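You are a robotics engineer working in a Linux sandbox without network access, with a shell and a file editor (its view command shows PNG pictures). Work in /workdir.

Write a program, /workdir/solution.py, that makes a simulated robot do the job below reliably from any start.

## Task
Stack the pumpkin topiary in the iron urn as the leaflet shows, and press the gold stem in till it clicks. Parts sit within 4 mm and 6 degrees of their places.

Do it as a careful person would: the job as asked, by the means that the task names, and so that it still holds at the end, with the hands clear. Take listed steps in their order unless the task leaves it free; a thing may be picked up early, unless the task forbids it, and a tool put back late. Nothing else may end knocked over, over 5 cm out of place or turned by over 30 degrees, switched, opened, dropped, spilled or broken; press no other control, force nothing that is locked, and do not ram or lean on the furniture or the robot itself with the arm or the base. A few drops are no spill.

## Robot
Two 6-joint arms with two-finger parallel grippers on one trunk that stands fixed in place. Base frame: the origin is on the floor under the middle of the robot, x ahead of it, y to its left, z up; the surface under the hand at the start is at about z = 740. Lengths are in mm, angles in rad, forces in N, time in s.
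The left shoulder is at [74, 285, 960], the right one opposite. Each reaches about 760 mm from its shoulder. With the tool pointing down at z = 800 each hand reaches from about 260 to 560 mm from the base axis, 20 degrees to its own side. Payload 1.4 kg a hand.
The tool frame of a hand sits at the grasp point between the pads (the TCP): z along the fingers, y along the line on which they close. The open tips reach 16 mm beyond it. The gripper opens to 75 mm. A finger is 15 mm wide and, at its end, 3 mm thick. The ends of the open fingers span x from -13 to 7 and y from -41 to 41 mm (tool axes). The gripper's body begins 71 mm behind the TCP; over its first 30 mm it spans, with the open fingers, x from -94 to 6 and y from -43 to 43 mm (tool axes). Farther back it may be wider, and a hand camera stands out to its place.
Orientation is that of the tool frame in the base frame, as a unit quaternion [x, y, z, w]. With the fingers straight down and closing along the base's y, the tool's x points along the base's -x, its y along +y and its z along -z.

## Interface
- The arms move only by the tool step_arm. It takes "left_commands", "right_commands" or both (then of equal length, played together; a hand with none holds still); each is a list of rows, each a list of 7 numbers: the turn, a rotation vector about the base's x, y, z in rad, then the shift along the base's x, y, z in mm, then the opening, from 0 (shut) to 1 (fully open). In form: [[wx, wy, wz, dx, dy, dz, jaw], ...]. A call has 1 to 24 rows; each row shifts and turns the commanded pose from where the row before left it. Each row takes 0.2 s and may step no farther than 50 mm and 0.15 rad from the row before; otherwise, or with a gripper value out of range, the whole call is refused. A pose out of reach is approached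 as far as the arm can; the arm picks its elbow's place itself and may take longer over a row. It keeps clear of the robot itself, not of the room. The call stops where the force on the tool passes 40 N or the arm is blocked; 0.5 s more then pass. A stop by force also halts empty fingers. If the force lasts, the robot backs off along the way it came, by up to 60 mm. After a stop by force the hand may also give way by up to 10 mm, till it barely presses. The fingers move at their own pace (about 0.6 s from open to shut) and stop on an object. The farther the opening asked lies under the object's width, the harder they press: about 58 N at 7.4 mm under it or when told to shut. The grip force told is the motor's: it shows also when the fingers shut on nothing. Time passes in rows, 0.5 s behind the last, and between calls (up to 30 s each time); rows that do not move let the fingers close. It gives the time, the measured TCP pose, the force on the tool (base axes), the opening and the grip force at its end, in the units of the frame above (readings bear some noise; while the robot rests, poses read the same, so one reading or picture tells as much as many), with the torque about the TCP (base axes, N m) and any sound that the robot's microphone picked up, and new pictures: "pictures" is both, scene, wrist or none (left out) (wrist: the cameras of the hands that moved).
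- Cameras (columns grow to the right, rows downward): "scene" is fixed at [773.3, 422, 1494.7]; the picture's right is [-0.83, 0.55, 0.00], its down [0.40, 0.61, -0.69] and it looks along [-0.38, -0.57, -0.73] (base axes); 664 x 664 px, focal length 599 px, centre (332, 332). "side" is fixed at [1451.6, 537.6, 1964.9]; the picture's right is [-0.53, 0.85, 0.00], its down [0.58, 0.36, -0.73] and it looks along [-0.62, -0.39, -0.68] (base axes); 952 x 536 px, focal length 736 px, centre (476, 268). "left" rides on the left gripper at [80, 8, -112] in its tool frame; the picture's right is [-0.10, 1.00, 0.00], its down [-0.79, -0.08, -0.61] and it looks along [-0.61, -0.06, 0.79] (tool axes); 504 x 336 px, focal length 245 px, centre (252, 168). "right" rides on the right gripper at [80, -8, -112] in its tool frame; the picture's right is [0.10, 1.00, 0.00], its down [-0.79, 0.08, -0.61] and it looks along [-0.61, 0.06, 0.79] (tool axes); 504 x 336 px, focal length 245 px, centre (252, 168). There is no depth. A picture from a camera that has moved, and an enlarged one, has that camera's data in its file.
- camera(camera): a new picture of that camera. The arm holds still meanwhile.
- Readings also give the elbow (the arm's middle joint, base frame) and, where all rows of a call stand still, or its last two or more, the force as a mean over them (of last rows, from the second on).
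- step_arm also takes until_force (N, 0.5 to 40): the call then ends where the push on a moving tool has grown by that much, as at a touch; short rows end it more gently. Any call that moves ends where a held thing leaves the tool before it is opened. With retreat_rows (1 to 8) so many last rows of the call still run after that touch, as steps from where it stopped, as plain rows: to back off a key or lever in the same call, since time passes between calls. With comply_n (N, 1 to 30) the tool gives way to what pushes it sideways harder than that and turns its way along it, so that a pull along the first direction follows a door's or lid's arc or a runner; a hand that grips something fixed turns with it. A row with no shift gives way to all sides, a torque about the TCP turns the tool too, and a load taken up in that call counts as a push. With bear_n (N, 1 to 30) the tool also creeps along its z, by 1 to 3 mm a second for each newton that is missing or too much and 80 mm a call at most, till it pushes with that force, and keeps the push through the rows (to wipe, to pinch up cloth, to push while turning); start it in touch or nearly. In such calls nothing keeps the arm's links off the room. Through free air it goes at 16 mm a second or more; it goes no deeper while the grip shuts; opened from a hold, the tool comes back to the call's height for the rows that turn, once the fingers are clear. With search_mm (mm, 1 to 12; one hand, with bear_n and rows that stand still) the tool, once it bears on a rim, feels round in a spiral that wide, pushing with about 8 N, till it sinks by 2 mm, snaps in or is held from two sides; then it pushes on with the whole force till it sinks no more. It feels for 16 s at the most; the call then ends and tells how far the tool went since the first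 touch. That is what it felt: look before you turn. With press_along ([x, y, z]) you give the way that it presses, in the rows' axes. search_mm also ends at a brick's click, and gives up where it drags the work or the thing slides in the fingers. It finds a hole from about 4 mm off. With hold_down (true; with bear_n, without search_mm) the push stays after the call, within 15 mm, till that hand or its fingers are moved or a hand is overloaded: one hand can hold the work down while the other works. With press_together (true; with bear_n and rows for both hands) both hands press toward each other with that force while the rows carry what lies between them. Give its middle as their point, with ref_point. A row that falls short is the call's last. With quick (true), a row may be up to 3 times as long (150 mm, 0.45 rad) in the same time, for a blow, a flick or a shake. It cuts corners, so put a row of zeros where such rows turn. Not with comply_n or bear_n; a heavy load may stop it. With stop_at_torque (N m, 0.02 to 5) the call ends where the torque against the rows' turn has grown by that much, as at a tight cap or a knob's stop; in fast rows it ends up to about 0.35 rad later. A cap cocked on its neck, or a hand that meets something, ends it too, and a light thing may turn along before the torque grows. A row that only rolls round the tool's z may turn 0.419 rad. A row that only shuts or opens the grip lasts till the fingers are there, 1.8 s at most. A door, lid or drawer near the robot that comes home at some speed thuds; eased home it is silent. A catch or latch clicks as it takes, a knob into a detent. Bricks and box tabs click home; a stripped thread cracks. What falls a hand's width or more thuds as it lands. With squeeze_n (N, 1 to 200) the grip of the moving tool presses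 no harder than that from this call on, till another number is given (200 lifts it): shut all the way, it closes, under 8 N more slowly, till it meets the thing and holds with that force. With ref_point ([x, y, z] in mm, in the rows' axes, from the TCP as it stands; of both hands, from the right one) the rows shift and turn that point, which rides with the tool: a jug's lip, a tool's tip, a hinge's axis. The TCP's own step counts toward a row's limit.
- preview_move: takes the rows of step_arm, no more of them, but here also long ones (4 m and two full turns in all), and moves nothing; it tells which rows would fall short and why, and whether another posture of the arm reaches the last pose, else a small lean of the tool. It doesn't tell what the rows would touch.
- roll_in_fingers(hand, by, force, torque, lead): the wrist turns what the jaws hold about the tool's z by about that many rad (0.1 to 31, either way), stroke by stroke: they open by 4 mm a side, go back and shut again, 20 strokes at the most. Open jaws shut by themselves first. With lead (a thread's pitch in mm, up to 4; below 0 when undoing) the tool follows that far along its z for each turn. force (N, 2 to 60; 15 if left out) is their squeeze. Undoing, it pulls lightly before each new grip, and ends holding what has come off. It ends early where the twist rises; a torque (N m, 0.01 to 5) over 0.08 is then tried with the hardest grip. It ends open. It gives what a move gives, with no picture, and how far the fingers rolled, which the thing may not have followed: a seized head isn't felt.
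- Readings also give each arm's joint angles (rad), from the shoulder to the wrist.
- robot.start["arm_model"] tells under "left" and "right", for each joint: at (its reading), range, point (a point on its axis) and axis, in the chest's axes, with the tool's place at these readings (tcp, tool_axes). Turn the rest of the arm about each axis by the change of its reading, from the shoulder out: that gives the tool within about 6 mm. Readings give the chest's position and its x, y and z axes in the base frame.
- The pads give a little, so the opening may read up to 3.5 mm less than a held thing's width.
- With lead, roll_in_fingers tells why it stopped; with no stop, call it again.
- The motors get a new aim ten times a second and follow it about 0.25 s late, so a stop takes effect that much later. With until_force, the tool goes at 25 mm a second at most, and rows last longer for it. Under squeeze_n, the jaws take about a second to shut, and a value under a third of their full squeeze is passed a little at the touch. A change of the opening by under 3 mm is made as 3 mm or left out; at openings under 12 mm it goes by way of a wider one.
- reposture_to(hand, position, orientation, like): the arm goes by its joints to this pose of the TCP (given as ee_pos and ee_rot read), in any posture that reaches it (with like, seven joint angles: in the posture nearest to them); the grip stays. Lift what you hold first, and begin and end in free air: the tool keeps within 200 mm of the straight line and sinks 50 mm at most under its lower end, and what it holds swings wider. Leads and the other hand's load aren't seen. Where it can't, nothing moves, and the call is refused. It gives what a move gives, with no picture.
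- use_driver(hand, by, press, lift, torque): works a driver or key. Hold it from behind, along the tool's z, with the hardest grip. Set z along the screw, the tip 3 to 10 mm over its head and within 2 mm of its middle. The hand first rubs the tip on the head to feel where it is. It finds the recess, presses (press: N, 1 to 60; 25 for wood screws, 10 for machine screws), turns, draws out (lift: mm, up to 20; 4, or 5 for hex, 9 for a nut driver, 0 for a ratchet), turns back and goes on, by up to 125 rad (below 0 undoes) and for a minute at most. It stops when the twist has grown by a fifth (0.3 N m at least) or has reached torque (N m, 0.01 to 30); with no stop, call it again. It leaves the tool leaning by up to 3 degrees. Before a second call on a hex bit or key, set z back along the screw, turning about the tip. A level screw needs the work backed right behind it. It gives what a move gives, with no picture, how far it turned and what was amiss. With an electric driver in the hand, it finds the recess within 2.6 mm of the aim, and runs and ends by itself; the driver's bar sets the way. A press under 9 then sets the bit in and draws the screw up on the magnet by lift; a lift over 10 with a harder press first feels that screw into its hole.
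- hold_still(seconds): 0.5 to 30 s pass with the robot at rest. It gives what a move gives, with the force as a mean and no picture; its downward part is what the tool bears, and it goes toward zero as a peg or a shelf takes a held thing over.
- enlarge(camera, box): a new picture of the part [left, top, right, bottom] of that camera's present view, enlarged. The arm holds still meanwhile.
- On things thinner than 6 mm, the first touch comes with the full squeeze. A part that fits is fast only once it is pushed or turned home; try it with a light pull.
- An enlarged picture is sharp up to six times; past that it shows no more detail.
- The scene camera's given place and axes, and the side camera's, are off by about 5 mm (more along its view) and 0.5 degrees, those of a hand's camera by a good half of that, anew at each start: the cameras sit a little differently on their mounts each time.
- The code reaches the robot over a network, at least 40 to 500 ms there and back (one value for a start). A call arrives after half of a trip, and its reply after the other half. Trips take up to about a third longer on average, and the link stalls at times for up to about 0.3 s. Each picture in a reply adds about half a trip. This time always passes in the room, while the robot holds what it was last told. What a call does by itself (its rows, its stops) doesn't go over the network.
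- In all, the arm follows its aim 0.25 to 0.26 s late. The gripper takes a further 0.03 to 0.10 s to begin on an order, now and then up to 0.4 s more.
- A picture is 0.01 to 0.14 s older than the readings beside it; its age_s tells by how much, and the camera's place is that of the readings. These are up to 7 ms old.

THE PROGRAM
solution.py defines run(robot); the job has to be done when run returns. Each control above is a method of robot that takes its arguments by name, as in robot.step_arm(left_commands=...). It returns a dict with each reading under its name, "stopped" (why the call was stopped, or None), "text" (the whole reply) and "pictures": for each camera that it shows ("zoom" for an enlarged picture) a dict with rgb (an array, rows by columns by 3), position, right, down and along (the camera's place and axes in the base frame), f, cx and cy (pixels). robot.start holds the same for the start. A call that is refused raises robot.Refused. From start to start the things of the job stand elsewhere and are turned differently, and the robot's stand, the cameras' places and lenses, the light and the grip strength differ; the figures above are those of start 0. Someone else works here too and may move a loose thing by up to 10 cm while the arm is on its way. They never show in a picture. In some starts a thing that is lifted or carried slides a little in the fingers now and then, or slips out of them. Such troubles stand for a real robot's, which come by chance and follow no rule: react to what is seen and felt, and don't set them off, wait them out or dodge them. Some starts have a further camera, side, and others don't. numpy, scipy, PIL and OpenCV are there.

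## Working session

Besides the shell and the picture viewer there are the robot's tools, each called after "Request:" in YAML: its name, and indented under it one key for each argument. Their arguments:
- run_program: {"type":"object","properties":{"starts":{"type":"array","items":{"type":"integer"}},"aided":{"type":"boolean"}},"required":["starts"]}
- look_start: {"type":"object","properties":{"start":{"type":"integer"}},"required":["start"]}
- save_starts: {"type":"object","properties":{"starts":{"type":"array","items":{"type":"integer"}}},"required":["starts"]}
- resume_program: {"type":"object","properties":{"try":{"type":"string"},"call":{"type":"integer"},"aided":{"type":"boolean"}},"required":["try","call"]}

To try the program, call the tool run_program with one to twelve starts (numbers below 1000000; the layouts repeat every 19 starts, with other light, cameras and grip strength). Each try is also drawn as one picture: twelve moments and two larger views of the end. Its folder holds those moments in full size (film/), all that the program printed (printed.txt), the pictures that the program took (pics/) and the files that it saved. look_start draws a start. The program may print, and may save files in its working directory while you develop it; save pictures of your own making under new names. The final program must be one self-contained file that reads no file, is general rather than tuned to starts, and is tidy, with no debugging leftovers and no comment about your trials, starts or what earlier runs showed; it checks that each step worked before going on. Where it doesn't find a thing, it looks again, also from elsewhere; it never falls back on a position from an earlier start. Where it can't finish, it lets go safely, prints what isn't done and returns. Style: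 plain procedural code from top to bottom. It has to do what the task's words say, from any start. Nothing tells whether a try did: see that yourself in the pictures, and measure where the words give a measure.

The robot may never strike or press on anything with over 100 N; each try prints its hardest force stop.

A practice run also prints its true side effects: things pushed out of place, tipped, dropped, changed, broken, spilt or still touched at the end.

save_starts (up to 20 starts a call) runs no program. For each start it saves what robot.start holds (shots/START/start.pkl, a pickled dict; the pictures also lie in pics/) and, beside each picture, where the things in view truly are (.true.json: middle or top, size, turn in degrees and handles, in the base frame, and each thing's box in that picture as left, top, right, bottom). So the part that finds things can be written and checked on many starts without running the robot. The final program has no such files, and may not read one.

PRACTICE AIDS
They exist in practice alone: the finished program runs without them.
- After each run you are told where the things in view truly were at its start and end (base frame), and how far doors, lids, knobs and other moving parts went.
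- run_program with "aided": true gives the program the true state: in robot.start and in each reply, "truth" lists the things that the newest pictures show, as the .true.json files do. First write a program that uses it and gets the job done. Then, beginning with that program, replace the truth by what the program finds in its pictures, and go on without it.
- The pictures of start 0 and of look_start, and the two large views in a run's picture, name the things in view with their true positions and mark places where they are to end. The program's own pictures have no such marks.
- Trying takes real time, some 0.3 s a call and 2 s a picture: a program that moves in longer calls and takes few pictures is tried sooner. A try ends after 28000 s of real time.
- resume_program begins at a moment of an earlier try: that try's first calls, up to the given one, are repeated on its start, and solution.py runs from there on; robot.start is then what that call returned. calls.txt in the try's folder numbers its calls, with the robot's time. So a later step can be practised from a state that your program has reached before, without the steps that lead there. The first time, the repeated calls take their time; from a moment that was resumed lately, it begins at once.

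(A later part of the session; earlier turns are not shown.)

```bash
cd /workdir; cat parts/7_move.py parts/8_job.py
```

```text
# ---------------------------------------------------------------- moving

STILL = np.zeros(6)


def send(hand, steps, pace=48.0, **options):
    """Move the commanded pose by these steps; False if the arm was stopped or fell short."""
    if not np.isfinite(steps).all():
        return False
    rows = []
    for step in steps:
        count = int(max(norm(step[:3]) / pace, norm(step[3:]) / min(0.145, pace / 180))) + 1
        row = np.r_[step[3:] / count, step[:3] / count, now[hand + " jaw"] / FULL_OPENING]
        rows += [row.tolist()] * count
    for first in range(0, len(rows), 24):
        commands = {hand + "_commands": rows[first:first + 24]}
        try:
            reply = take_readings(now["robot"].step_arm(**commands, **options))
        except now["robot"].Refused:
            return False
        if reply["stopped"] or "out of reach" in reply["text"]:
            return False
    return True


def set_jaw(hand, opening, **options):
    if abs(opening - now[hand + " jaw"]) > 1 or options:
        now[hand + " jaw"] = opening
        send(hand, [STILL] * 4, **options)


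def travel(hand, goal):
    """Bring the arm to a posture along a free path, starting and stopping gently."""
    for direct in (True, False, False):
        path = find_path(hand, goal, direct)
        if path is None:
            continue
        tools = [read_pose(hand)]
        for start, end in zip(path, path[1:]):
            probe = link_frames(np.linspace(start, end, 9))[:, 6]
            steps = np.array([gap(a, b) for a, b in zip(probe, probe[1:])])
            rows = 8 * np.maximum(norm(steps[:, :3], axis=1) / 26, norm(steps[:, 3:], axis=1) / 0.09)
            share = (1 - np.cos(np.linspace(0, np.pi, int(rows.max()) + 3)[1:, None])) / 2
            tools += list(shoulder(hand) @ link_frames(start + share * (end - start))[:, 6])
        if send(hand, [gap(a, b) for a, b in zip(tools, tools[1:])] + [STILL]):
            return True
        if now["stopped"]:
            break
    return False


def step_to(hand, tool):
    """The step from the arm's reading to where the tool truly stands at this pose."""
    joints = joints_for(hand, tool)
    if not np.isfinite(joints).all():
        return np.full(6, np.nan)
    return gap(read_pose(hand), shoulder(hand) @ link_frames(joints)[6])


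def overdone(hand, pushed, limit):
    """Whether the command is farther ahead of the tool than friction in the joints explains."""
    return norm(pushed[:3]) > (limit if norm(now[hand + "_ft_force"]) < 6 else 11)


def ease_off(hand, pushed):
    """Take back a push, all but what the joints' friction holds."""
    if norm(pushed[:3]) > 9:
        send(hand, [-pushed * (1 - 3 / norm(pushed[:3]))], pace=8)


def reach(hand, tool, tolerance=0.7):
    """Move the tool straight to a pose nearby, and make up for friction and sag."""
    pushed = np.zeros(6)
    for count in range(10):
        step = step_to(hand, tool)
        miss = norm(step[:3] * (1, 1, 0.6))
        if miss < tolerance and norm(step[3:]) < tolerance * DEG:
            return True
        if count == 9 or (count and overdone(hand, pushed + step, 26)):
            break
        pushed += step * bool(count)
        if not send(hand, [step] if count else [step, STILL], pace=9):
            return False
    if pushed[:3] @ step[:3] > 0.7 * norm(pushed[:3]):
        ease_off(hand, pushed)
    return miss < 2 + tolerance


def holding(hand):
    """Whether the fingers stand apart by about the width of what they took."""
    name = held(hand)
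    return name is not None and 0.6 * grip_width(name) < now[hand + "_opening"] < grip_width(name) + 7


def tool_for(name, frame, height=0.0):
    """Where the tool has to be for the thing that it holds to stand this high over a pose."""
    return shift(0, 0, height) @ frame @ inv(poses[name])


def height_over(name, seat):
    return where(name)[Z, 3] - seat[Z, 3]


def lower(hand, name, seat, entry):
    """Let a held thing down onto its seat, till it is there or rests on something."""
    pushed = np.zeros(6)
    for _ in range(40):
        height = height_over(name, seat)
        if height < 0.9 or overdone(hand, pushed, 17) or not holding(hand):
            break
        entered = height < entry - 3
        stride = np.clip(height - 0.3, 1.5, 5.0 if entered or height > entry + 7 else 2.0)
        aside = step_to(hand, tool_for(name, seat, height)) * (0.6 if entered else 1.0)
        step = aside + step_to(hand, shift(0, 0, -stride) @ where(TOOL[hand]))
        before = read_pose(hand)
        if not send(hand, [step / 2] * 2):
            return
        pushed += step - gap(before, read_pose(hand))
    ease_off(hand, pushed)


def press(hand, name, seat):
    """Give a held thing ever firmer pushes straight down, till it clicks.

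    The joints are soft, so each is commanded past its reading by just what its load bends it.
    """
    for newtons in (13, 17, 21, 26):
        if now["clicked"] or not holding(hand) or not -6 < height_over(name, seat) < 5:
            return
        joints = read_joints(hand)
        links = link_frames(joints)
        arms = carry(links[6], [poses[name][:3, 3]]) - links[:6, :3, 3]
        bend = -newtons * np.cross(joint_axes(links), arms)[:, Z] / JOINT_STIFFNESS
        swell = np.minimum(np.r_[0:11, 11:-1:-1], 10)[:, None] / 10
        tools = link_frames(joints + swell * bend)[:, 6]
        if not send(hand, [gap(a, b) for a, b in zip(tools, tools[1:])]):
            return


def let_go(hand, name, parent):
    """Open the fingers and withdraw them from a thing, which now belongs to its parent."""
    hand_over(name, parent)
    set_jaw(hand, open_width(name))
    reach(hand, way_out(where(TOOL[hand]), hover_height(name)), 3)
# ---------------------------------------------------------------- the job

# The leaflet's steps: each part, and the height of its place over the urn's foot.
STACK = (("dowel", 79.5), ("red collar", 98), ("orange pumpkin", 112),
         ("dowel", 145.5), ("yellow collar", 164), ("white pumpkin", 178),
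         ("dowel", 205.5), ("brown collar", 224), ("green pumpkin", 238), ("gold stem", 278))
ON_TABLE = ("red collar", "yellow collar", "orange pumpkin", "urn", "white pumpkin",
            "green pumpkin", "brown collar", "dowel holder", "stem rest", "gold stem")
HOLES = (-55, 0, 55)
TABLE_MIDDLE = np.array([450.0, 0.0, TABLE])


def fixed_cameras():
    return [camera for camera in lenses if camera not in SIDE]


def watch(hand, target, keep_off, ahead=()):
    """Bring an arm to a high posture on its own side, with its camera on the target."""
    return any(travel(hand, joints) for joints in viewpoints(hand, target, keep_off, ahead)[:5])


def stack_top():
    """The highest thing of the stack, and the middle of its top."""
    names = ["urn"] + [name for name in found() if parents[name] == "urn"]
    tops = [carry(where(name), [(0, 0, extent(name)[2])])[0] for name in names]
    return max(zip(names, tops), key=lambda entry: entry[1][Z])


def rest(hand, ahead=()):
    """Take an arm out of the other one's way, to where it watches the stack."""
    target = stack_top()[1] if "urn" in poses else TABLE_MIDDLE
    return (watch(hand, target, 190, ahead) or watch(hand, target, 110, ahead)
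            or watch(hand, TABLE_MIDDLE + (0, 400 * SIDE[hand], 0), 0, ahead))


def move_arm(hand, tool):
    """Bring the tool to a pose far off; if the other arm is in the way, that one goes first."""
    goal, other = joints_for(hand, tool), OTHER[hand]
    if not np.isfinite(goal).all():
        return False
    ahead = np.linspace(read_joints(hand), goal, 7)[3:]
    balls = arm_balls(other, FULL_OPENING)
    if clearances(other, read_joints(other)[None], balls, ([], claim(hand, ahead)))[1].min() < 25:
        rest(other, ahead)
    return travel(hand, goal)


def search_for(names, cameras):
    """Seek these things in a whole picture of each camera; returns those still missing."""
    for camera in cameras:
        if any(name not in poses for name in names):
            picture = snapshot(camera)
            sight_all(picture)
            for name in names:
                if name not in poses:
                    seek(picture, name)
    return [name for name in names if name not in poses]


def search_around(names, rounds):
    """Go on seeking with the hands' cameras on ever other parts of the table."""
    for _ in range(rounds):
        for hand in SIDE:
            if any(name not in poses for name in names) and held(hand) is None:
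                watch(hand, TABLE_MIDDLE + random.uniform((-220, -60, 0), (120, 400, 0)) * (1, SIDE[hand], 1), 0)
                search_for(names, [hand, "scene"])
                rest(hand)
    return [name for name in names if name not in poses]


def find_stack(before):
    """The urn's moss, by which it is sought, may be covered: look for the stack near where it was."""
    assume("urn", before, None, doubt(30, 0.15, 0.15, 12))
    parts = ["urn"] + [name for name in found() if parents[name] == "urn"]
    return any([look(camera, *parts, margin=100) & set(parts) for camera in lenses])


def stand_in_holder(name, hole):
    assume(name, shift(hole, 0, 6), "dowel holder", doubt(0.4, 0.3, 1.0, 0.1))


def find_in_holder(name):
    """Look for a dowel in those holes of the holder that no other one is known to fill."""
    filled = [poses[other][X, 3] for other in found() if parents[other] == "dowel holder"]
    for hole in HOLES:
        if all(abs(hole - x) > 20 for x in filled):
            stand_in_holder(name, hole)
            if cross_check("left", name)[name] > 1:
                return True
            del poses[name]
    return False


def find_again(name, cameras):
    """Seek a thing that isn't where it was; of the turns that look alike it keeps the nearest."""
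    before = where(name) if name in found() else None
    poses.pop(name, None)
    if search_for([name], cameras + fixed_cameras()):
        return find_stack(before) if name == "urn" else name in DOWELS and find_in_holder(name)
    if before is not None and kind(name) in ("urn", "holder"):
        period = SYMMETRY[kind(name)]
        turn = heading(before) - heading(poses[name])
        poses[name] = poses[name] @ spin(Z, period * np.round(turn / period))
    return True


def survey():
    """Find the things, and get to know the arms' errors by them."""
    pictures = {camera: snapshot(camera) for camera in lenses}
    for hand in SIDE:
        sight(pictures[hand], TOOL[hand])
    places = leaflet_places()
    evidence = sum(leaflet_evidence(picture, places) for picture in pictures.values())
    assume("leaflet", places[evidence.argmax()], None, doubt(1, 1, 1, 1))
    for name in ON_TABLE:
        seek(pictures["scene"], name)
    for hand in SIDE:
        sight_all(pictures[hand])
    for hand in SIDE:
        rest(hand)
    search_for(ON_TABLE, fixed_cameras())
    for hand in SIDE:
        watch(hand, TABLE_MIDDLE + (-40, 170 * SIDE[hand], 0), 60)
        picture = snapshot(hand)
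        sight(picture, TOOL[hand])
        sight_all(picture)
        for name in ON_TABLE:
            if name not in poses:
                seek(picture, name)
        rest(hand)
    search_for(ON_TABLE, list(lenses))
    search_around(ON_TABLE, 1)
    missing = search_around([name for name in ON_TABLE if name != "stem rest"], 4)
    for name, hole in zip(DOWELS, HOLES):
        stand_in_holder(name, hole)
    if not missing:
        now["area"] = ConvexHull([where(name)[:2, 3] for name in found()])
    return missing


def choose_front():
    """The urn's foot is square; count as its front the side that suits the stem best."""
    fronts = [poses["urn"] @ spin(Z, turn) for turn in (0, 90 * DEG)]
    name, height = STACK[-1]
    costs = [best_plan(name, front @ shift(0, 0, height), entry_of(name, height))[0] for front in fronts]
    poses["urn"] = fronts[int(np.argmin(costs))]


def place_of(height):
    """A place on the stack: upright, over the middle of what is now its top."""
    urn, top = where("urn"), stack_top()[1]
    return pose(urn[:3, :3], np.r_[top[:2], urn[Z, 3] + height])


def entry_of(name, height):
    """How far a part goes down from where it first meets the stack."""
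    top = max([extent("urn")[2]] + [below + extent(DOWELS[0] if part == "dowel" else part)[2]
                                    for part, below in STACK if below < height])
    return top - height - extent(name)[1]


def pick(hand, name, grasp):
    """Come over a thing, check that it is still there, grip it and lift it."""
    def station(number):
        return pick_stations(name, where(name) @ grasp)[number]

    set_jaw(hand, open_width(name))
    if not move_arm(hand, station(2)):
        return False
    group = [name] + ["dowel holder"] * (parents[name] == "dowel holder")
    if not look(hand, *group) & set(group) and not sight_all(snapshot(hand)) & set(group):
        find_again(group[-1], [hand])
        return False
    if not reach(hand, station(2), 4) or not reach(hand, station(1), 2):
        return False
    if not look(hand, name) & set(group) or not reach(hand, station(0)):
        reach(hand, station(2), 3)
        return False
    support = parents[name]
    set_jaw(hand, 0, squeeze_n=60 if kind(name) == "stem" else 40)
    send(hand, [STILL] * 3)
    hand_over(name, TOOL[hand])
    if not holding(hand):
        let_go(hand, name, support)
        del poses[name]
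        return False
    grip = grasp[:3, 3] + grasp[:3, 2] * 8
    poses[name][Y, 3] -= carry(poses[name], [grip])[0, Y]
    loosen(name, freedom(name) * (0.8 if kind(name) == "stem" else 0.35))
    if support:
        loosen(support, doubt(1, 0, 0, 1))
    _, over, away = pick_stations(name, where(TOOL[hand]))
    if support:
        reach(hand, over, 1.5)
    reach(hand, away, 3)
    return holding(hand)


def lay_down(hand, name, spot, drop=0.0):
    """Put what the hand holds on the table; it may be let go a little above it."""
    if not move_arm(hand, tool_for(name, spot, drop + 30)) or not holding(hand):
        return False
    loosen(name, freedom(name) / 2)
    look(hand, name)
    if not reach(hand, tool_for(name, spot, drop + 8), 2):
        return False
    lower(hand, name, shift(0, 0, drop) @ spot, -9)
    if not holding(hand):
        return False
    let_go(hand, name, None)
    settled = pose(spot[:3, :3], np.r_[poses[name][:2, 3], spot[Z, 3]])
    assume(name, settled, None, resting_poses(name)[1] * (0.3, 0.3, 1, 1, 1, 1))
    look(hand, name)
    return True


def sink(hand):
    """Bring the hand as low as it can go straight down, short of the table and of other things."""
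    tools = shift(0, 0, -np.arange(0.0, 500, 4)) @ where(TOOL[hand])
    joints = joints_for(hand, tools)
    balls = np.r_[arm_balls(hand, FULL_OPENING), load_balls(hand)]
    centres, room = clearances(hand, joints, balls, surroundings(hand))
    free = (np.minimum(room, centres[..., Z] - balls[:, 4] - TABLE).min(1) > 3) & (spare(joints) > 0)
    reach(hand, tools[max(free.argmin() - 1, 0)], 3)


def put_aside(hand):
    """Free a hand of what it holds, if it can be done on a free spot; else forget where that is."""
    name = held(hand)
    send(hand, [STILL] * 4)
    for drop in (0, 0, 4, 4, 12, 30):
        if holding(hand):
            spots = free_spots(name, 400)
            seats = shift(0, 0, drop) @ spots, norm(spots[:, :3, 3] - where(name)[:3, 3], axis=1) / 300
            cost, seat = placing_costs(hand, name, inv(poses[name])[None], seats, 16, obstacles(name))
            if np.isfinite(cost[0]) and lay_down(hand, name, shift(0, 0, -drop) @ seat[0], drop):
                return
    if holding(hand):
        rest(hand)
        sink(hand)
    del poses[name]
    set_jaw(hand, FULL_OPENING)


def cross_check(hand, *names):
    """See these things from the hand and from elsewhere, till two cameras have shown each."""
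    counts = dict.fromkeys(names, 0)
    for camera in [hand, OTHER[hand]] + fixed_cameras():
        if min(counts.values()) < 2:
            for name in look(camera, *names) & set(names):
                counts[name] += 1
    return counts


def line_up(hand, name, height):
    """Hold a part just over its place, by what the cameras show; returns its seat, or None."""
    base, entry, clearance = stack_top()[0], entry_of(name, height), 14
    for _ in range(4):
        frames, penalties = seats_at(name, place_of(height), lax=True)
        penalties = penalties + [0.3 * norm(gap(where(name), frame)[3:]) for frame in frames]
        cost, seat = placing_costs(hand, name, inv(poses[name])[None], (frames, penalties), entry,
                                   obstacles(name, base))
        if not np.isfinite(cost[0]):
            return None
        turn, tool = inv(place_of(height)) @ seat[0], tool_for(name, seat[0], entry + clearance)
        step = gap(where(TOOL[hand]), tool)
        if norm(step[:3]) + 150 * norm(step[3:]) > 30:
            move_arm(hand, tool)
        if not holding(hand) or not reach(hand, tool, 2 if clearance > 5 else 1):
            return None
        loosen(name, freedom(name) * (0.5 if clearance > 5 else 0.15))
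        views = cross_check(hand, name, base)
        if not views[base]:
            find_again("urn", [OTHER[hand]])
        if not views[name] or not views[base]:
            return None
        miss = gap(where(name), place_of(height) @ turn)
        if clearance <= 5 and norm(miss[:2]) < 2.5 and norm(miss[3:]) < 3 * DEG:
            break
        clearance = 5 if norm(miss[:2]) < 7 and norm(miss[3:]) < 5 * DEG else 14
    return place_of(height) @ turn


def unsettle():
    """A touch may shift and turn whatever is on the stack."""
    loosen("urn", doubt(0.3, 0, 0, 0.3))
    for name in found():
        if parents[name] == "urn":
            loosen(name, doubt(0.7, 0.1, 0.5, 2.5))


def centre(hand, name, seat):
    """Bring a part that is on the stack onto the urn's axis, so that the play doesn't add up."""
    offset = where("urn")[:2, 3] - seat[:2, 3]
    reach(hand, tool_for(name, shift(*offset) @ seat, 0.8), 0.6)


def centre_top(hand):
    """By the stem that has clicked in, bring the top of the stack onto the urn's axis."""
    for _ in range(3):
        loosen("gold stem", freedom("gold stem") / 3)
        cross_check(hand, "gold stem", "green pumpkin")
        offset = where("urn")[:2, 3] - where("gold stem")[:2, 3]
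        if norm(offset) < 1:
            return
        reach(hand, shift(*offset) @ where(TOOL[hand]), 0.6)
        unsettle()


def insert(hand, name, height):
    """Set a held part on the stack; if it doesn't go down all the way, lift it and aim anew."""
    stem, entry = kind(name) == "stem", entry_of(name, height)
    for _ in range(5):
        if not holding(hand) or (stem and now[hand + "_opening"] > grip_width(name) + 1):
            break
        seat = line_up(hand, name, height)
        if seat is None or not reach(hand, tool_for(name, seat, entry + 3.5), 0.6):
            continue
        now["clicked"] = False
        lower(hand, name, seat, entry)
        if stem:
            press(hand, name, seat)
        unsettle()
        if now["clicked"] if stem else holding(hand) and height_over(name, seat) < 2.5:
            centre_top(hand) if stem else centre(hand, name, seat)
            let_go(hand, name, "urn")
            poses[name][Z, 3] = height
            loosen(name, doubt(0.5, 1.0, 1.5, 2))
            return True
        reach(hand, shift(0, 0, entry + 12 - height_over(name, seat)) @ where(TOOL[hand]), 3)
    return False


def misfit(name, height):
    """How far a part is from its place, as a share of the 4 mm and 6 degrees allowed."""
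    frame = relative(name, "urn")[0]
    return max(norm(frame[:3, 3] - (0, 0, height)) / 4, lean(frame) / (6 * DEG))


def watch_stack():
    """Keep both hands' cameras on the stack as it grows."""
    for hand in SIDE:
        points = carry(inv(where(hand)), stack_top()[1] + [(0, 0, -20), (0, 0, 50)])
        if not in_view(lenses[hand], project(lenses[hand], points), 25).all():
            rest(hand)


def add_part(name, height):
    """Bring one part to its place, and see that it sits there."""
    allowed = 0.75
    for _ in range(10):
        for lost in [thing for thing in ("dowel holder", name) if thing not in poses]:
            if not find_again(lost, list(SIDE)) and search_around([lost], 3):
                return False
        watch_stack()
        cost, hand, grasp, spot = best_plan(name, place_of(height), entry_of(name, height))
        if not np.isfinite(cost):
            for hand in SIDE:
                rest(hand)
                sight_all(snapshot(hand))
            continue
        moved = pick(hand, name, grasp) and (insert(hand, name, height) if spot is None
                                             else lay_down(hand, name, spot))
        if not moved:
            now["failed"].setdefault((hand, name), []).append(grasp)
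        if held(hand):
            put_aside(hand)
        stacked = moved and spot is None
        views = cross_check(hand, name)[name] if stacked else 0
        rest(hand)
        if stacked and kind(name) == "stem":
            return True
        if stacked and not views and not cross_check(hand, name)[name]:
            del poses[name]
        elif stacked and misfit(name, height) < allowed:
            return True
        elif stacked:
            allowed = min(allowed + 0.15, 1)
    return False


def handiest_dowel(height):
    loose = [name for name in DOWELS if name in found() and parents[name] != "urn"]
    seats = seats_at("dowel", place_of(height))
    return min(loose, key=lambda name: best_transfer(name, seats, entry_of(name, height))[0])


def run(robot):
    begin(robot)
    missing = survey()
    if missing:
        print("Not done: nothing is stacked, as these were not found:", ", ".join(missing))
        return
    choose_front()
    heights = {}
    for number, (part, height) in enumerate(STACK):
        name = handiest_dowel(height) if part == "dowel" else part
        if not add_part(name, height):
            print("Not done:", ", ".join(part for part, _ in STACK[number:]))
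            return
        heights[name] = height
    shown = [name for name in heights if name not in DOWELS]
    for camera in lenses:
        look(camera, "urn", *shown)
    askew = [name for name in shown if misfit(name, heights[name]) > 1]
    if askew:
        print("Not done: the stem has clicked in, but these sit askew:", ", ".join(askew))
    else:
        print("The topiary is stacked and the stem has clicked in.")
```

```bash
cd /workdir; cat parts/4_vision.py parts/5_find.py
```

```text
# ---------------------------------------------------------------- pictures

# Hues as (log red/green, log blue/green), counted from a neutral grey.
GREY_FROM_TABLE = np.array([0.11, -0.08])
HUES = {"urn": (-0.08, -0.4), "red": (0.75, -0.21), "yellow": (0.2, -0.66),
        "brown": (0.3, -0.27), "orange": (0.53, -0.57), "green": (-0.11, -0.24),
        "gold": (0.22, -0.48), "wood": (0.19, -0.33)}


def snapshot(camera, box=None):
    """A new picture, whole or enlarged, prepared for edges and colours."""
    if box is None:
        shot = take_readings(now["robot"].camera(camera=camera))["pictures"][camera]
    else:
        shot = take_readings(now["robot"].enlarge(camera=camera, box=box))["pictures"]["zoom"]
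    logs = np.log(cv2.GaussianBlur(shot["rgb"].astype(np.float32), (0, 0), 0.8) + 12)
    light = logs.mean(2, keepdims=True)
    picture = {"camera": camera, "f": shot["f"], "centre": np.array([shot["cx"], shot["cy"]]),
               "size": np.array(logs.shape[1::-1]), "contrast": 2 * logs - 1.4 * light,
               "colour": np.dstack([logs[..., ::2] - logs[..., 1:2], light]), "tints": {}}
    if "table" not in lenses[camera]:
        colours = picture["colour"].reshape(-1, 3)
        blue = colours[:, 1] - colours[:, 0]
        lenses[camera]["table"] = np.median(colours[blue > np.percentile(blue, 93) - 0.06], 0)
    picture["colour"] -= lenses[camera]["table"]
    return picture


def paint_of(name):
    first = name.split()[0]
    return ("dark" if name in TOOL.values() else "white" if first in ("white", "leaflet")
            else first if first in HUES else "wood")


def tint(picture, paint):
    """For each pixel, how well it matches a colour, from 0 to 1."""
    if paint not in picture["tints"]:
        hue, light = picture["colour"][..., :2] - GREY_FROM_TABLE, picture["colour"][..., 2]
        if paint in HUES:
            a, b = HUES[paint]
            length = np.hypot(a, b)
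            misfit = np.hypot((hue @ (a, b) / length ** 2 - 1) / 0.3,
                              hue @ (b, -a) / length / (0.03 + 0.07 * length))
        elif paint == "white":
            misfit = np.hypot(norm(hue - (0.03, -0.06), axis=2) / 0.06, np.minimum(light, 0) / 0.3)
        elif paint == "dark":
            misfit = np.hypot(norm(hue, axis=2) / 0.1, np.maximum(light + 0.8, 0) / 0.2)
        else:
            misfit = norm(hue + GREY_FROM_TABLE, axis=2) / 0.04
        picture["tints"][paint] = np.minimum(1.6 * np.exp(-misfit ** 2 / 2), 1).astype(np.float32)
    return picture["tints"][paint]


def project(lens, points):
    return points[..., :2] / np.maximum(points[..., 2:], 1) * lens["f"] + lens["centre"]


def in_view(lens, pixels, border=0):
    return ((pixels > border) & (pixels < lens["size"] - border)).all(-1)


def sample(image, pixels):
    """The image's values at an array (rows, columns, 2) of places."""
    return cv2.remap(image, (pixels - 0.5).astype(np.float32), None, cv2.INTER_LINEAR)


def mesh_of(name):
    return MESHES[name] if name in MESHES else fingers_mesh(now[name.split()[0] + "_opening"])


def scenery(camera):
    """All that can block a camera's view, in its frame: named meshes, and the arms' balls."""
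    into = inv(where(camera))
    solids = [(name, mesh_of(name), into @ where(name)) for name in found() + list(TOOL.values())]
    solids += [(None, GRIPPER_BODY, into @ where(tool)) for tool in TOOL.values()]
    solids.append((None, PLATFORM_MESH, into @ PLATFORM))
    balls = []
    for hand in SIDE:
        thick = arm_balls(hand, 0)
        thick = thick[thick[:, 4] > 30]
        balls.append(np.c_[carry(into, balls_at(hand, read_joints(hand), thick)), thick[:, 4]])
    return [(name, carry(frame, mesh["points"]), mesh["faces"])
            for name, mesh, frame in solids], np.vstack(balls)


def pass_balls(points, balls):
    """Which of the sight lines to these points run through one of the balls."""
    share = np.clip(points @ balls[:, :3].T / (points ** 2).sum(1, keepdims=True), 0, 1)
    return (norm(share[..., None] * points[:, None] - balls[:, :3], axis=2) < balls[:, 3]).any(1)


def pass_mesh(points, corners, faces):
    """Which of the sight lines to these points run through a mesh."""
    middle = corners.mean(0)
    near = pass_balls(points, np.r_[middle, norm(corners - middle, axis=1).max()][None])
    if near.any():
        triangles = corners[faces]
        duals = np.cross(triangles[:, [1, 2, 0]], triangles[:, [2, 0, 1]])
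        volume = (triangles[:, 0] * duals[:, 0]).sum(1)
        duals = (duals[volume < 0] / volume[volume < 0, None, None]).astype(np.float32)
        a, b, c = (points[near].astype(np.float32) @ duals[:, i].T for i in range(3))
        near[near] = ((a > 0) & (b > 0) & (c > 0) & (a + b + c > 1)).any(1)
    return near


def outline(picture, name, seen, blockers):
    """Points on the visible outline of a thing at a pose in the camera's frame, or None."""
    mesh = mesh_of(name)
    corners = carry(seen, mesh["points"])
    pixels = project(picture, corners)
    if corners[:, 2].min() < 20 or not in_view(picture, pixels).any():
        return None
    a, b, c = pixels[mesh["faces"]].transpose(1, 2, 0)
    front = (b - a)[0] * (c - a)[1] < (b - a)[1] * (c - a)[0]
    first, second = front[mesh["edges"][:, 2:]].T
    drawn = (first != second) | (mesh["crease"] & first)
    ends = np.where(first[:, None], mesh["edges"][:, :2], mesh["edges"][:, 1::-1])[drawn]
    runs = pixels[ends[:, 1]] - pixels[ends[:, 0]]
    lengths = norm(runs, axis=1) + 1e-9
    pitch = max(2.5, lengths.sum() / 320)
    marks = np.arange(pitch / 2, lengths.sum(), pitch)
    edge = np.searchsorted(np.cumsum(lengths), marks)
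    share = ((np.cumsum(lengths)[edge] - marks) / lengths[edge])[:, None]
    points = corners[ends[edge, 0]] * share + corners[ends[edge, 1]] * (1 - share)
    normals = np.c_[-runs[edge, 1], runs[edge, 0]] / lengths[edge, None]
    probes = (points + np.c_[0.03 * normals, np.zeros(len(edge))]) * (1 - 1 / points[:, 2:])
    shown = ~pass_mesh(probes, corners, mesh["faces"])
    possible = shown.sum()
    shown &= in_view(picture, project(picture, points), 4) & ~pass_balls(probes, blockers[1])
    for other, other_corners, faces in blockers[0]:
        if other != name and shown.any():
            shown[shown] = ~pass_mesh(probes[shown], other_corners, faces)
    if shown.sum() < max(16, 0.15 * possible):
        return None
    return {"points": carry(inv(seen), points[shown]), "normals": normals[shown],
            "paint": mesh["paint"][drawn][edge][shown], "share": shown.sum() / possible}


def search(picture, name, line, expected, spread):
    """Slide the outline over the picture to where it best encloses the thing's colour."""
    points = carry(expected, line["points"])
    middle = points.mean(0)
    scale = picture["f"] / middle[2]
    to_pixels = scale * np.c_[np.eye(2), -middle[:2] / middle[2]]
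    to_pixels = np.c_[to_pixels, -to_pixels @ crossing(middle - expected[:3, 3])]
    cell = max(1.0, 0.7 * scale)
    blur = to_pixels @ spread @ to_pixels.T
    reach = int(min(3.5 * np.sqrt(np.diag(blur).max()) / cell, 110))
    if line["paint"].sum() < 12 or reach < 3:
        return 0.0, expected
    inset = max(1.5, 2.0 * scale)
    pad = reach + 4
    small = cv2.resize(tint(picture, paint_of(name)), None, fx=1 / cell, fy=1 / cell,
                       interpolation=cv2.INTER_AREA)
    small = np.pad(small, pad)
    pixels, normals = project(picture, points)[line["paint"]], line["normals"][line["paint"]]
    score = np.zeros((2 * reach + 1,) * 2, np.float32)
    for sign in (1, -1):
        for u, v in ((pixels - sign * inset * normals) / cell).astype(int) + pad - reach:
            score += sign / len(pixels) * small[v:v + len(score), u:u + len(score)]
    offsets = cell * np.c_[tuple(grid(*[np.arange(-reach, reach + 1)] * 2)[::-1])]
    settle = inv(blur + np.eye(2) * cell ** 2 / 4)
    score = score.ravel() - 0.01 * (offsets @ settle * offsets).sum(1)
    best = score.argmax()
    return score[best], nudged(expected, spread @ to_pixels.T @ settle @ offsets[best])


def find_edges(picture, pixels, normals, width):
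    """The offset along each normal to the likeliest edge, and how clear that edge is."""
    steps = np.arange(-int(2.5 * width + 4), int(2.5 * width + 4) + 1.0)
    lines = pixels[:, None] + normals[:, None] * steps[:, None]
    sideways = (normals[:, ::-1] * (-1, 1))[:, None]
    profile = sum(sample(picture["contrast"], lines + k * sideways) for k in (-1.2, 0, 1.2)) / 3
    slope = norm(profile[:, 2:] - profile[:, :-2], axis=2)
    before, peak, after = slope[:, :-2], slope[:, 1:-1], slope[:, 2:]
    merit = np.minimum(peak, 0.5) * (peak > before) * (peak >= after)
    merit = merit * np.exp(-(steps[2:-2] / width) ** 2 / 2)
    best = np.arange(len(pixels)), merit.argmax(1)
    fine = (before - after)[best] / (2 * (before + after - 2 * peak)[best] - 1e-9)
    return steps[2:-2][best[1]] + np.clip(fine, -0.5, 0.5), np.clip(merit[best] / 0.13 - 0.3, 0, 1)


def fit_outline(picture, name, seen, expected, spread, blockers):
    """Draw a thing's outline onto the picture's edges; tells how well it lies there."""
    scale = picture["f"] / seen[2, 3]
    size = np.ptp(mesh_of(name)["points"], axis=0).max()
    final = max(0.9, 0.3 * scale)
    first = scale * (0.7 + size / 2 * np.sqrt(np.diag(spread)[3:].max()))
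    for count, width in enumerate(np.geomspace(np.clip(first, 2 * final, 12), final, 8)):
        if count in (0, 4):
            line = outline(picture, name, seen, blockers)
            if line is None:
                return None
        points, normals = carry(seen, line["points"]), line["normals"]
        pixels = project(picture, points)
        offset, clarity = find_edges(picture, pixels, normals, 1.3 * width)
        push = np.c_[normals, -(normals * points[:, :2]).sum(1) / points[:, 2]]
        push *= picture["f"] / points[:, 2:]
        rows = np.c_[push, np.cross(points - seen[:3, 3], push)]
        trust = clarity / (width ** 2 + offset ** 2) * min(1, 150 / len(offset))
        weight, pull = rows.T @ (rows * trust[:, None]), rows.T @ (trust * offset)
        linearised, so_far = seen, gap(expected, seen)
        total = spread @ np.linalg.solve(np.eye(6) + weight @ spread, pull + weight @ so_far)
        seen = nudged(expected, total)
    inside = (pixels - max(1.5, 1.5 * scale) * normals)[line["paint"]]
    colour = sample(tint(picture, paint_of(name)), inside[None]).mean() if len(inside) > 11 else 1
    support = (clarity * np.exp(-(offset / final) ** 2 / 2)).mean()
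    return {"support": support, "colour": colour, "merit": support + 0.5 * min(colour, 0.4),
            "surprise": total @ np.linalg.solve(spread, total), "share": line["share"],
            "measured": (linearised, weight, pull)}


def model_noise(picture, name, seen):
    """What no fit gets rid of: slight errors of shape, which look most like depth and tilt."""
    distance = norm(seen[:3, 3])
    along = np.outer(seen[:3, 3], seen[:3, 3]) / distance ** 2
    slip = 0.1 + 0.15 * distance / picture["f"]
    share = slip / np.cbrt(np.ptp(mesh_of(name)["points"], axis=0).prod())
    noise = np.diag([slip ** 2] * 3 + [(0.003 + share) ** 2] * 3)
    noise[:3, :3] += along * (2 * distance * share) ** 2
    noise[3:, 3:] += (np.eye(3) - along) * (3 * share) ** 2
    return noise


def best_fit(picture, name, guesses, slack, blockers):
    """The best fit of a thing's outline near any of the guesses, given extra slack; or None."""
    before, starts, fits = poses[name], [], []
    for guess in guesses:
        poses[name] = guess
        expected, nudges = relative(name, picture["camera"])
        line = outline(picture, name, expected, blockers)
        if line is not None:
            noise, own = model_noise(picture, name, expected), nudges[:, SLOT[name]] * slack
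            spread = nudges @ covariance @ nudges.T + own @ own.T + noise
            starts.append((*search(picture, name, line, expected, spread),
                           expected, spread, guess, noise))
    poses[name] = before
    for _, seen, expected, spread, guess, noise in sorted(starts, key=lambda start: -start[0])[:6]:
        fit = fit_outline(picture, name, seen, expected, spread, blockers)
        if fit:
            fits.append({**fit, "guess": guess, "noise": noise, "slack": slack})
    return max(fits, key=lambda fit: fit["merit"] - (fit["surprise"] > 30), default=None)


def freedom(name):
    """How far a thing may shift unnoticed: in the fingers, on a support or on the table."""
    if name in TOOL.values():
        return TOOL_PLAY
    if parents[name] in TOOL.values():
        return doubt(2, 2, 7, 7)
    if parents[name]:
        return doubt(0.8, 0.5, 1.2, 5)
    return doubt(3, 0.5, 8, 8) if kind(name) in ("stem", "dowel") else doubt(2.5, 0, 0, 4)


def accept(picture, name, fit):
    poses[name] = fit["guess"]
    loosen(name, fit["slack"])
    absorb(name, picture["camera"], *fit["measured"], fit["noise"])


def sight(picture, name):
    """Look for a thing where it is expected, and refine the estimate by it if it is there."""
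    blockers = scenery(picture["camera"])
    fit = best_fit(picture, name, [poses[name]], np.zeros(6), blockers)
    if fit and (fit["surprise"] > 12 or fit["support"] < 0.6):
        shifted = best_fit(picture, name, [poses[name]], freedom(name), blockers)
        if fit["surprise"] > 12 or (shifted and shifted["support"] > fit["support"] + 0.1):
            fit = shifted
    if not fit or fit["merit"] < 0.6 + 0.05 * fit["slack"].any() or fit["surprise"] > 25:
        return False
    accept(picture, name, fit)
    return True


def sight_all(picture, last=()):
    """Refine the estimate by all the things that show large enough; returns their names."""
    into, sizes = inv(where(picture["camera"])), {}
    for name in found():
        pixels = project(picture, carry(into @ where(name), MESHES[name]["points"]))
        if name != "leaflet" and in_view(picture, pixels).mean() > 0.25:
            sizes[name] = np.ptp(pixels, axis=0).max()
    order = sorted(sizes, key=lambda name: (name in last, -sizes[name]))
    return {name for name in order if sizes[name] > 28 and sight(picture, name)}


def box_around(camera, points, margin):
    """The part of a camera's view that shows these points with a margin in mm, or None."""
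    lens, points = lenses[camera], carry(inv(where(camera)), points)
    pixels = project(lens, points)
    if points[:, 2].min() < 20 or in_view(lens, pixels).mean() < 0.3:
        return None
    scale = lens["f"] / points[:, 2].mean()
    half = np.ptp(pixels, axis=0) / 2 + margin * scale
    half = lens["size"] / 2 * min(1, max((2 * half / lens["size"]).max(), 1 / 6, scale / 5))
    middle = np.clip((pixels.min(0) + pixels.max(0)) / 2, half, lens["size"] - half)
    return [int(value) for value in np.r_[middle - half, middle + half].round()]


def look(camera, *names, margin=15):
    """Take a close picture of these things and refine the estimate; returns what was seen."""
    points = np.vstack([carry(where(name), MESHES[name]["points"]) for name in names])
    box = box_around(camera, points, margin)
    return set() if box is None else sight_all(snapshot(camera, box), names)


# ---------------------------------------------------------------- finding things

SYMMETRY = {"urn": 90 * DEG, "collar": 60 * DEG, "pumpkin": 36 * DEG, "holder": 180 * DEG,
            "rest": 0, "dowel": 0, "stem": 180 * DEG}


def kind(name):
    return name.split()[-1]


def attitudes(name):
    """The ways a thing rests on a table at the origin, and the turn after which each repeats."""
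    if kind(name) == "stem":
        return [(shift(0, 11 * side, 9.6) @ spin(X, side * 105.5 * DEG) @ spin(Z, side * 30 * DEG),
                 360 * DEG) for side in (1, -1)]
    if kind(name) == "dowel":
        return [(shift(0, 23.5, 4.9) @ spin(X, 90 * DEG), 180 * DEG)]
    return [(np.eye(4), SYMMETRY[kind(name)])]


def resting_poses(name):
    """Poses near enough to any way that the thing may rest, and the doubt about each."""
    small = kind(name) in ("stem", "dowel")
    rests = [spin(Z, yaw) @ attitude for attitude, period in attitudes(name)
             for yaw in np.arange(0, max(period - 0.01, 0.01), (20 if small else 12) * DEG)]
    if kind(name) == "stem":
        return rests, doubt(15, 0.7, 6, 10)
    return rests, doubt(15, 0.15, 0.15, 8 if len(rests) > 1 else 0.1)


def candidates(picture, name):
    """Places on the table where the picture shows a patch of the thing's colour and size."""
    into, colour = inv(where(picture["camera"])), tint(picture, paint_of(name)).copy()
    for other in found():
        points = carry(into @ where(other), MESHES[other]["points"])
        if points[:, 2].min() > 20:
            hull = cv2.convexHull(project(picture, points).astype(np.int32))
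            cv2.fillConvexPoly(colour, hull, 0)
            cv2.polylines(colour, [hull], True, 0, 3)
    radius, height = {"urn": (40, 95), "collar": (45, 3), "pumpkin": (28, 25), "holder": (50, 18),
                      "rest": (20, 12), "dowel": (13, 5), "stem": (13, 7)}[kind(name)]
    xs, ys = np.arange(100, 900, 2.5), np.arange(-750, 750, 2.5)
    spots = np.c_[(*grid(xs, ys), np.full(len(xs) * len(ys), TABLE + height))]
    plan = sample(colour, project(picture, carry(into, spots)).reshape(len(xs), len(ys), 2))
    score = (cv2.GaussianBlur(plan, (0, 0), 0.55 * radius / 2.5)
             - cv2.GaussianBlur(plan, (0, 0), 1.2 * radius / 2.5))
    peaks = (score == cv2.dilate(score, np.ones((15, 15)))) & (score > max(0.1, score.max() / 3))
    return spots[peaks.ravel()][np.argsort(-score[peaks])[:3]]


def seek(picture, name):
    """Find a thing anew in a whole picture, checking each candidate on an enlarged one."""
    camera = picture["camera"]
    poses.pop(name, None)
    rests, deviations = resting_poses(name)
    needed = {"holder": 0.8, "rest": 0.7, "dowel": 0.65, "stem": 0.58}.get(kind(name), 0.5)
    for x, y, _ in candidates(picture, name):
        guesses = [shift(x, y, TABLE) @ rest for rest in rests]
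        points = np.vstack([carry(guess, MESHES[name]["points"][::3]) for guess in guesses])
        box = box_around(camera, points, 25)
        if box is not None:
            close = snapshot(camera, box)
            assume(name, guesses[0], None, deviations)
            fit = best_fit(close, name, guesses, np.zeros(6), scenery(camera))
            if (fit and fit["support"] > needed and fit["colour"] > 0.35 and fit["share"] > 0.55
                    and fit["surprise"] < 30):
                accept(close, name, fit)
                return True
            del poses[name]
    return False


def leaflet_places():
    x, y, turn = grid(np.arange(300, 1000, 15), np.arange(-700, 700, 20), np.arange(-45, 46, 5))
    return shift(x, y, TABLE) @ spin(Z, np.arctan2(y, x) / 2 + (turn - 90) * DEG)


def leaflet_evidence(picture, places):
    """How well the picture shows a white board, with table around its foot, at each place."""
    across, up = grid(np.linspace(-195, 195, 7), (12, 60, 150, 260))
    board = carry(LEAFLET_FACE, np.c_[across, 0 * up, up])
    around = np.r_[np.c_[np.linspace(-195, 195, 7), np.full(7, -18), np.zeros(7)],
                   carry(LEAFLET_FACE, [(x, 0, z) for x in (-230, 230) for z in (5, 40, 80, 120)])]
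    white, blue = tint(picture, "white"), tint(picture, "table")
    frames, evidence = (inv(where(picture["camera"])) @ places).astype(np.float32), 0
    for points, votes in ((board, 0.5 * white - 2 * blue), (around, blue - white)):
        pixels = project(picture, carry(frames, points.astype(np.float32)))
        u, v = np.moveaxis(np.clip(pixels, 0, picture["size"] - 1).astype(int), -1, 0)
        evidence = evidence + (cv2.blur(votes, (3, 3))[v, u] * in_view(picture, pixels)).sum(1)
    return evidence
```

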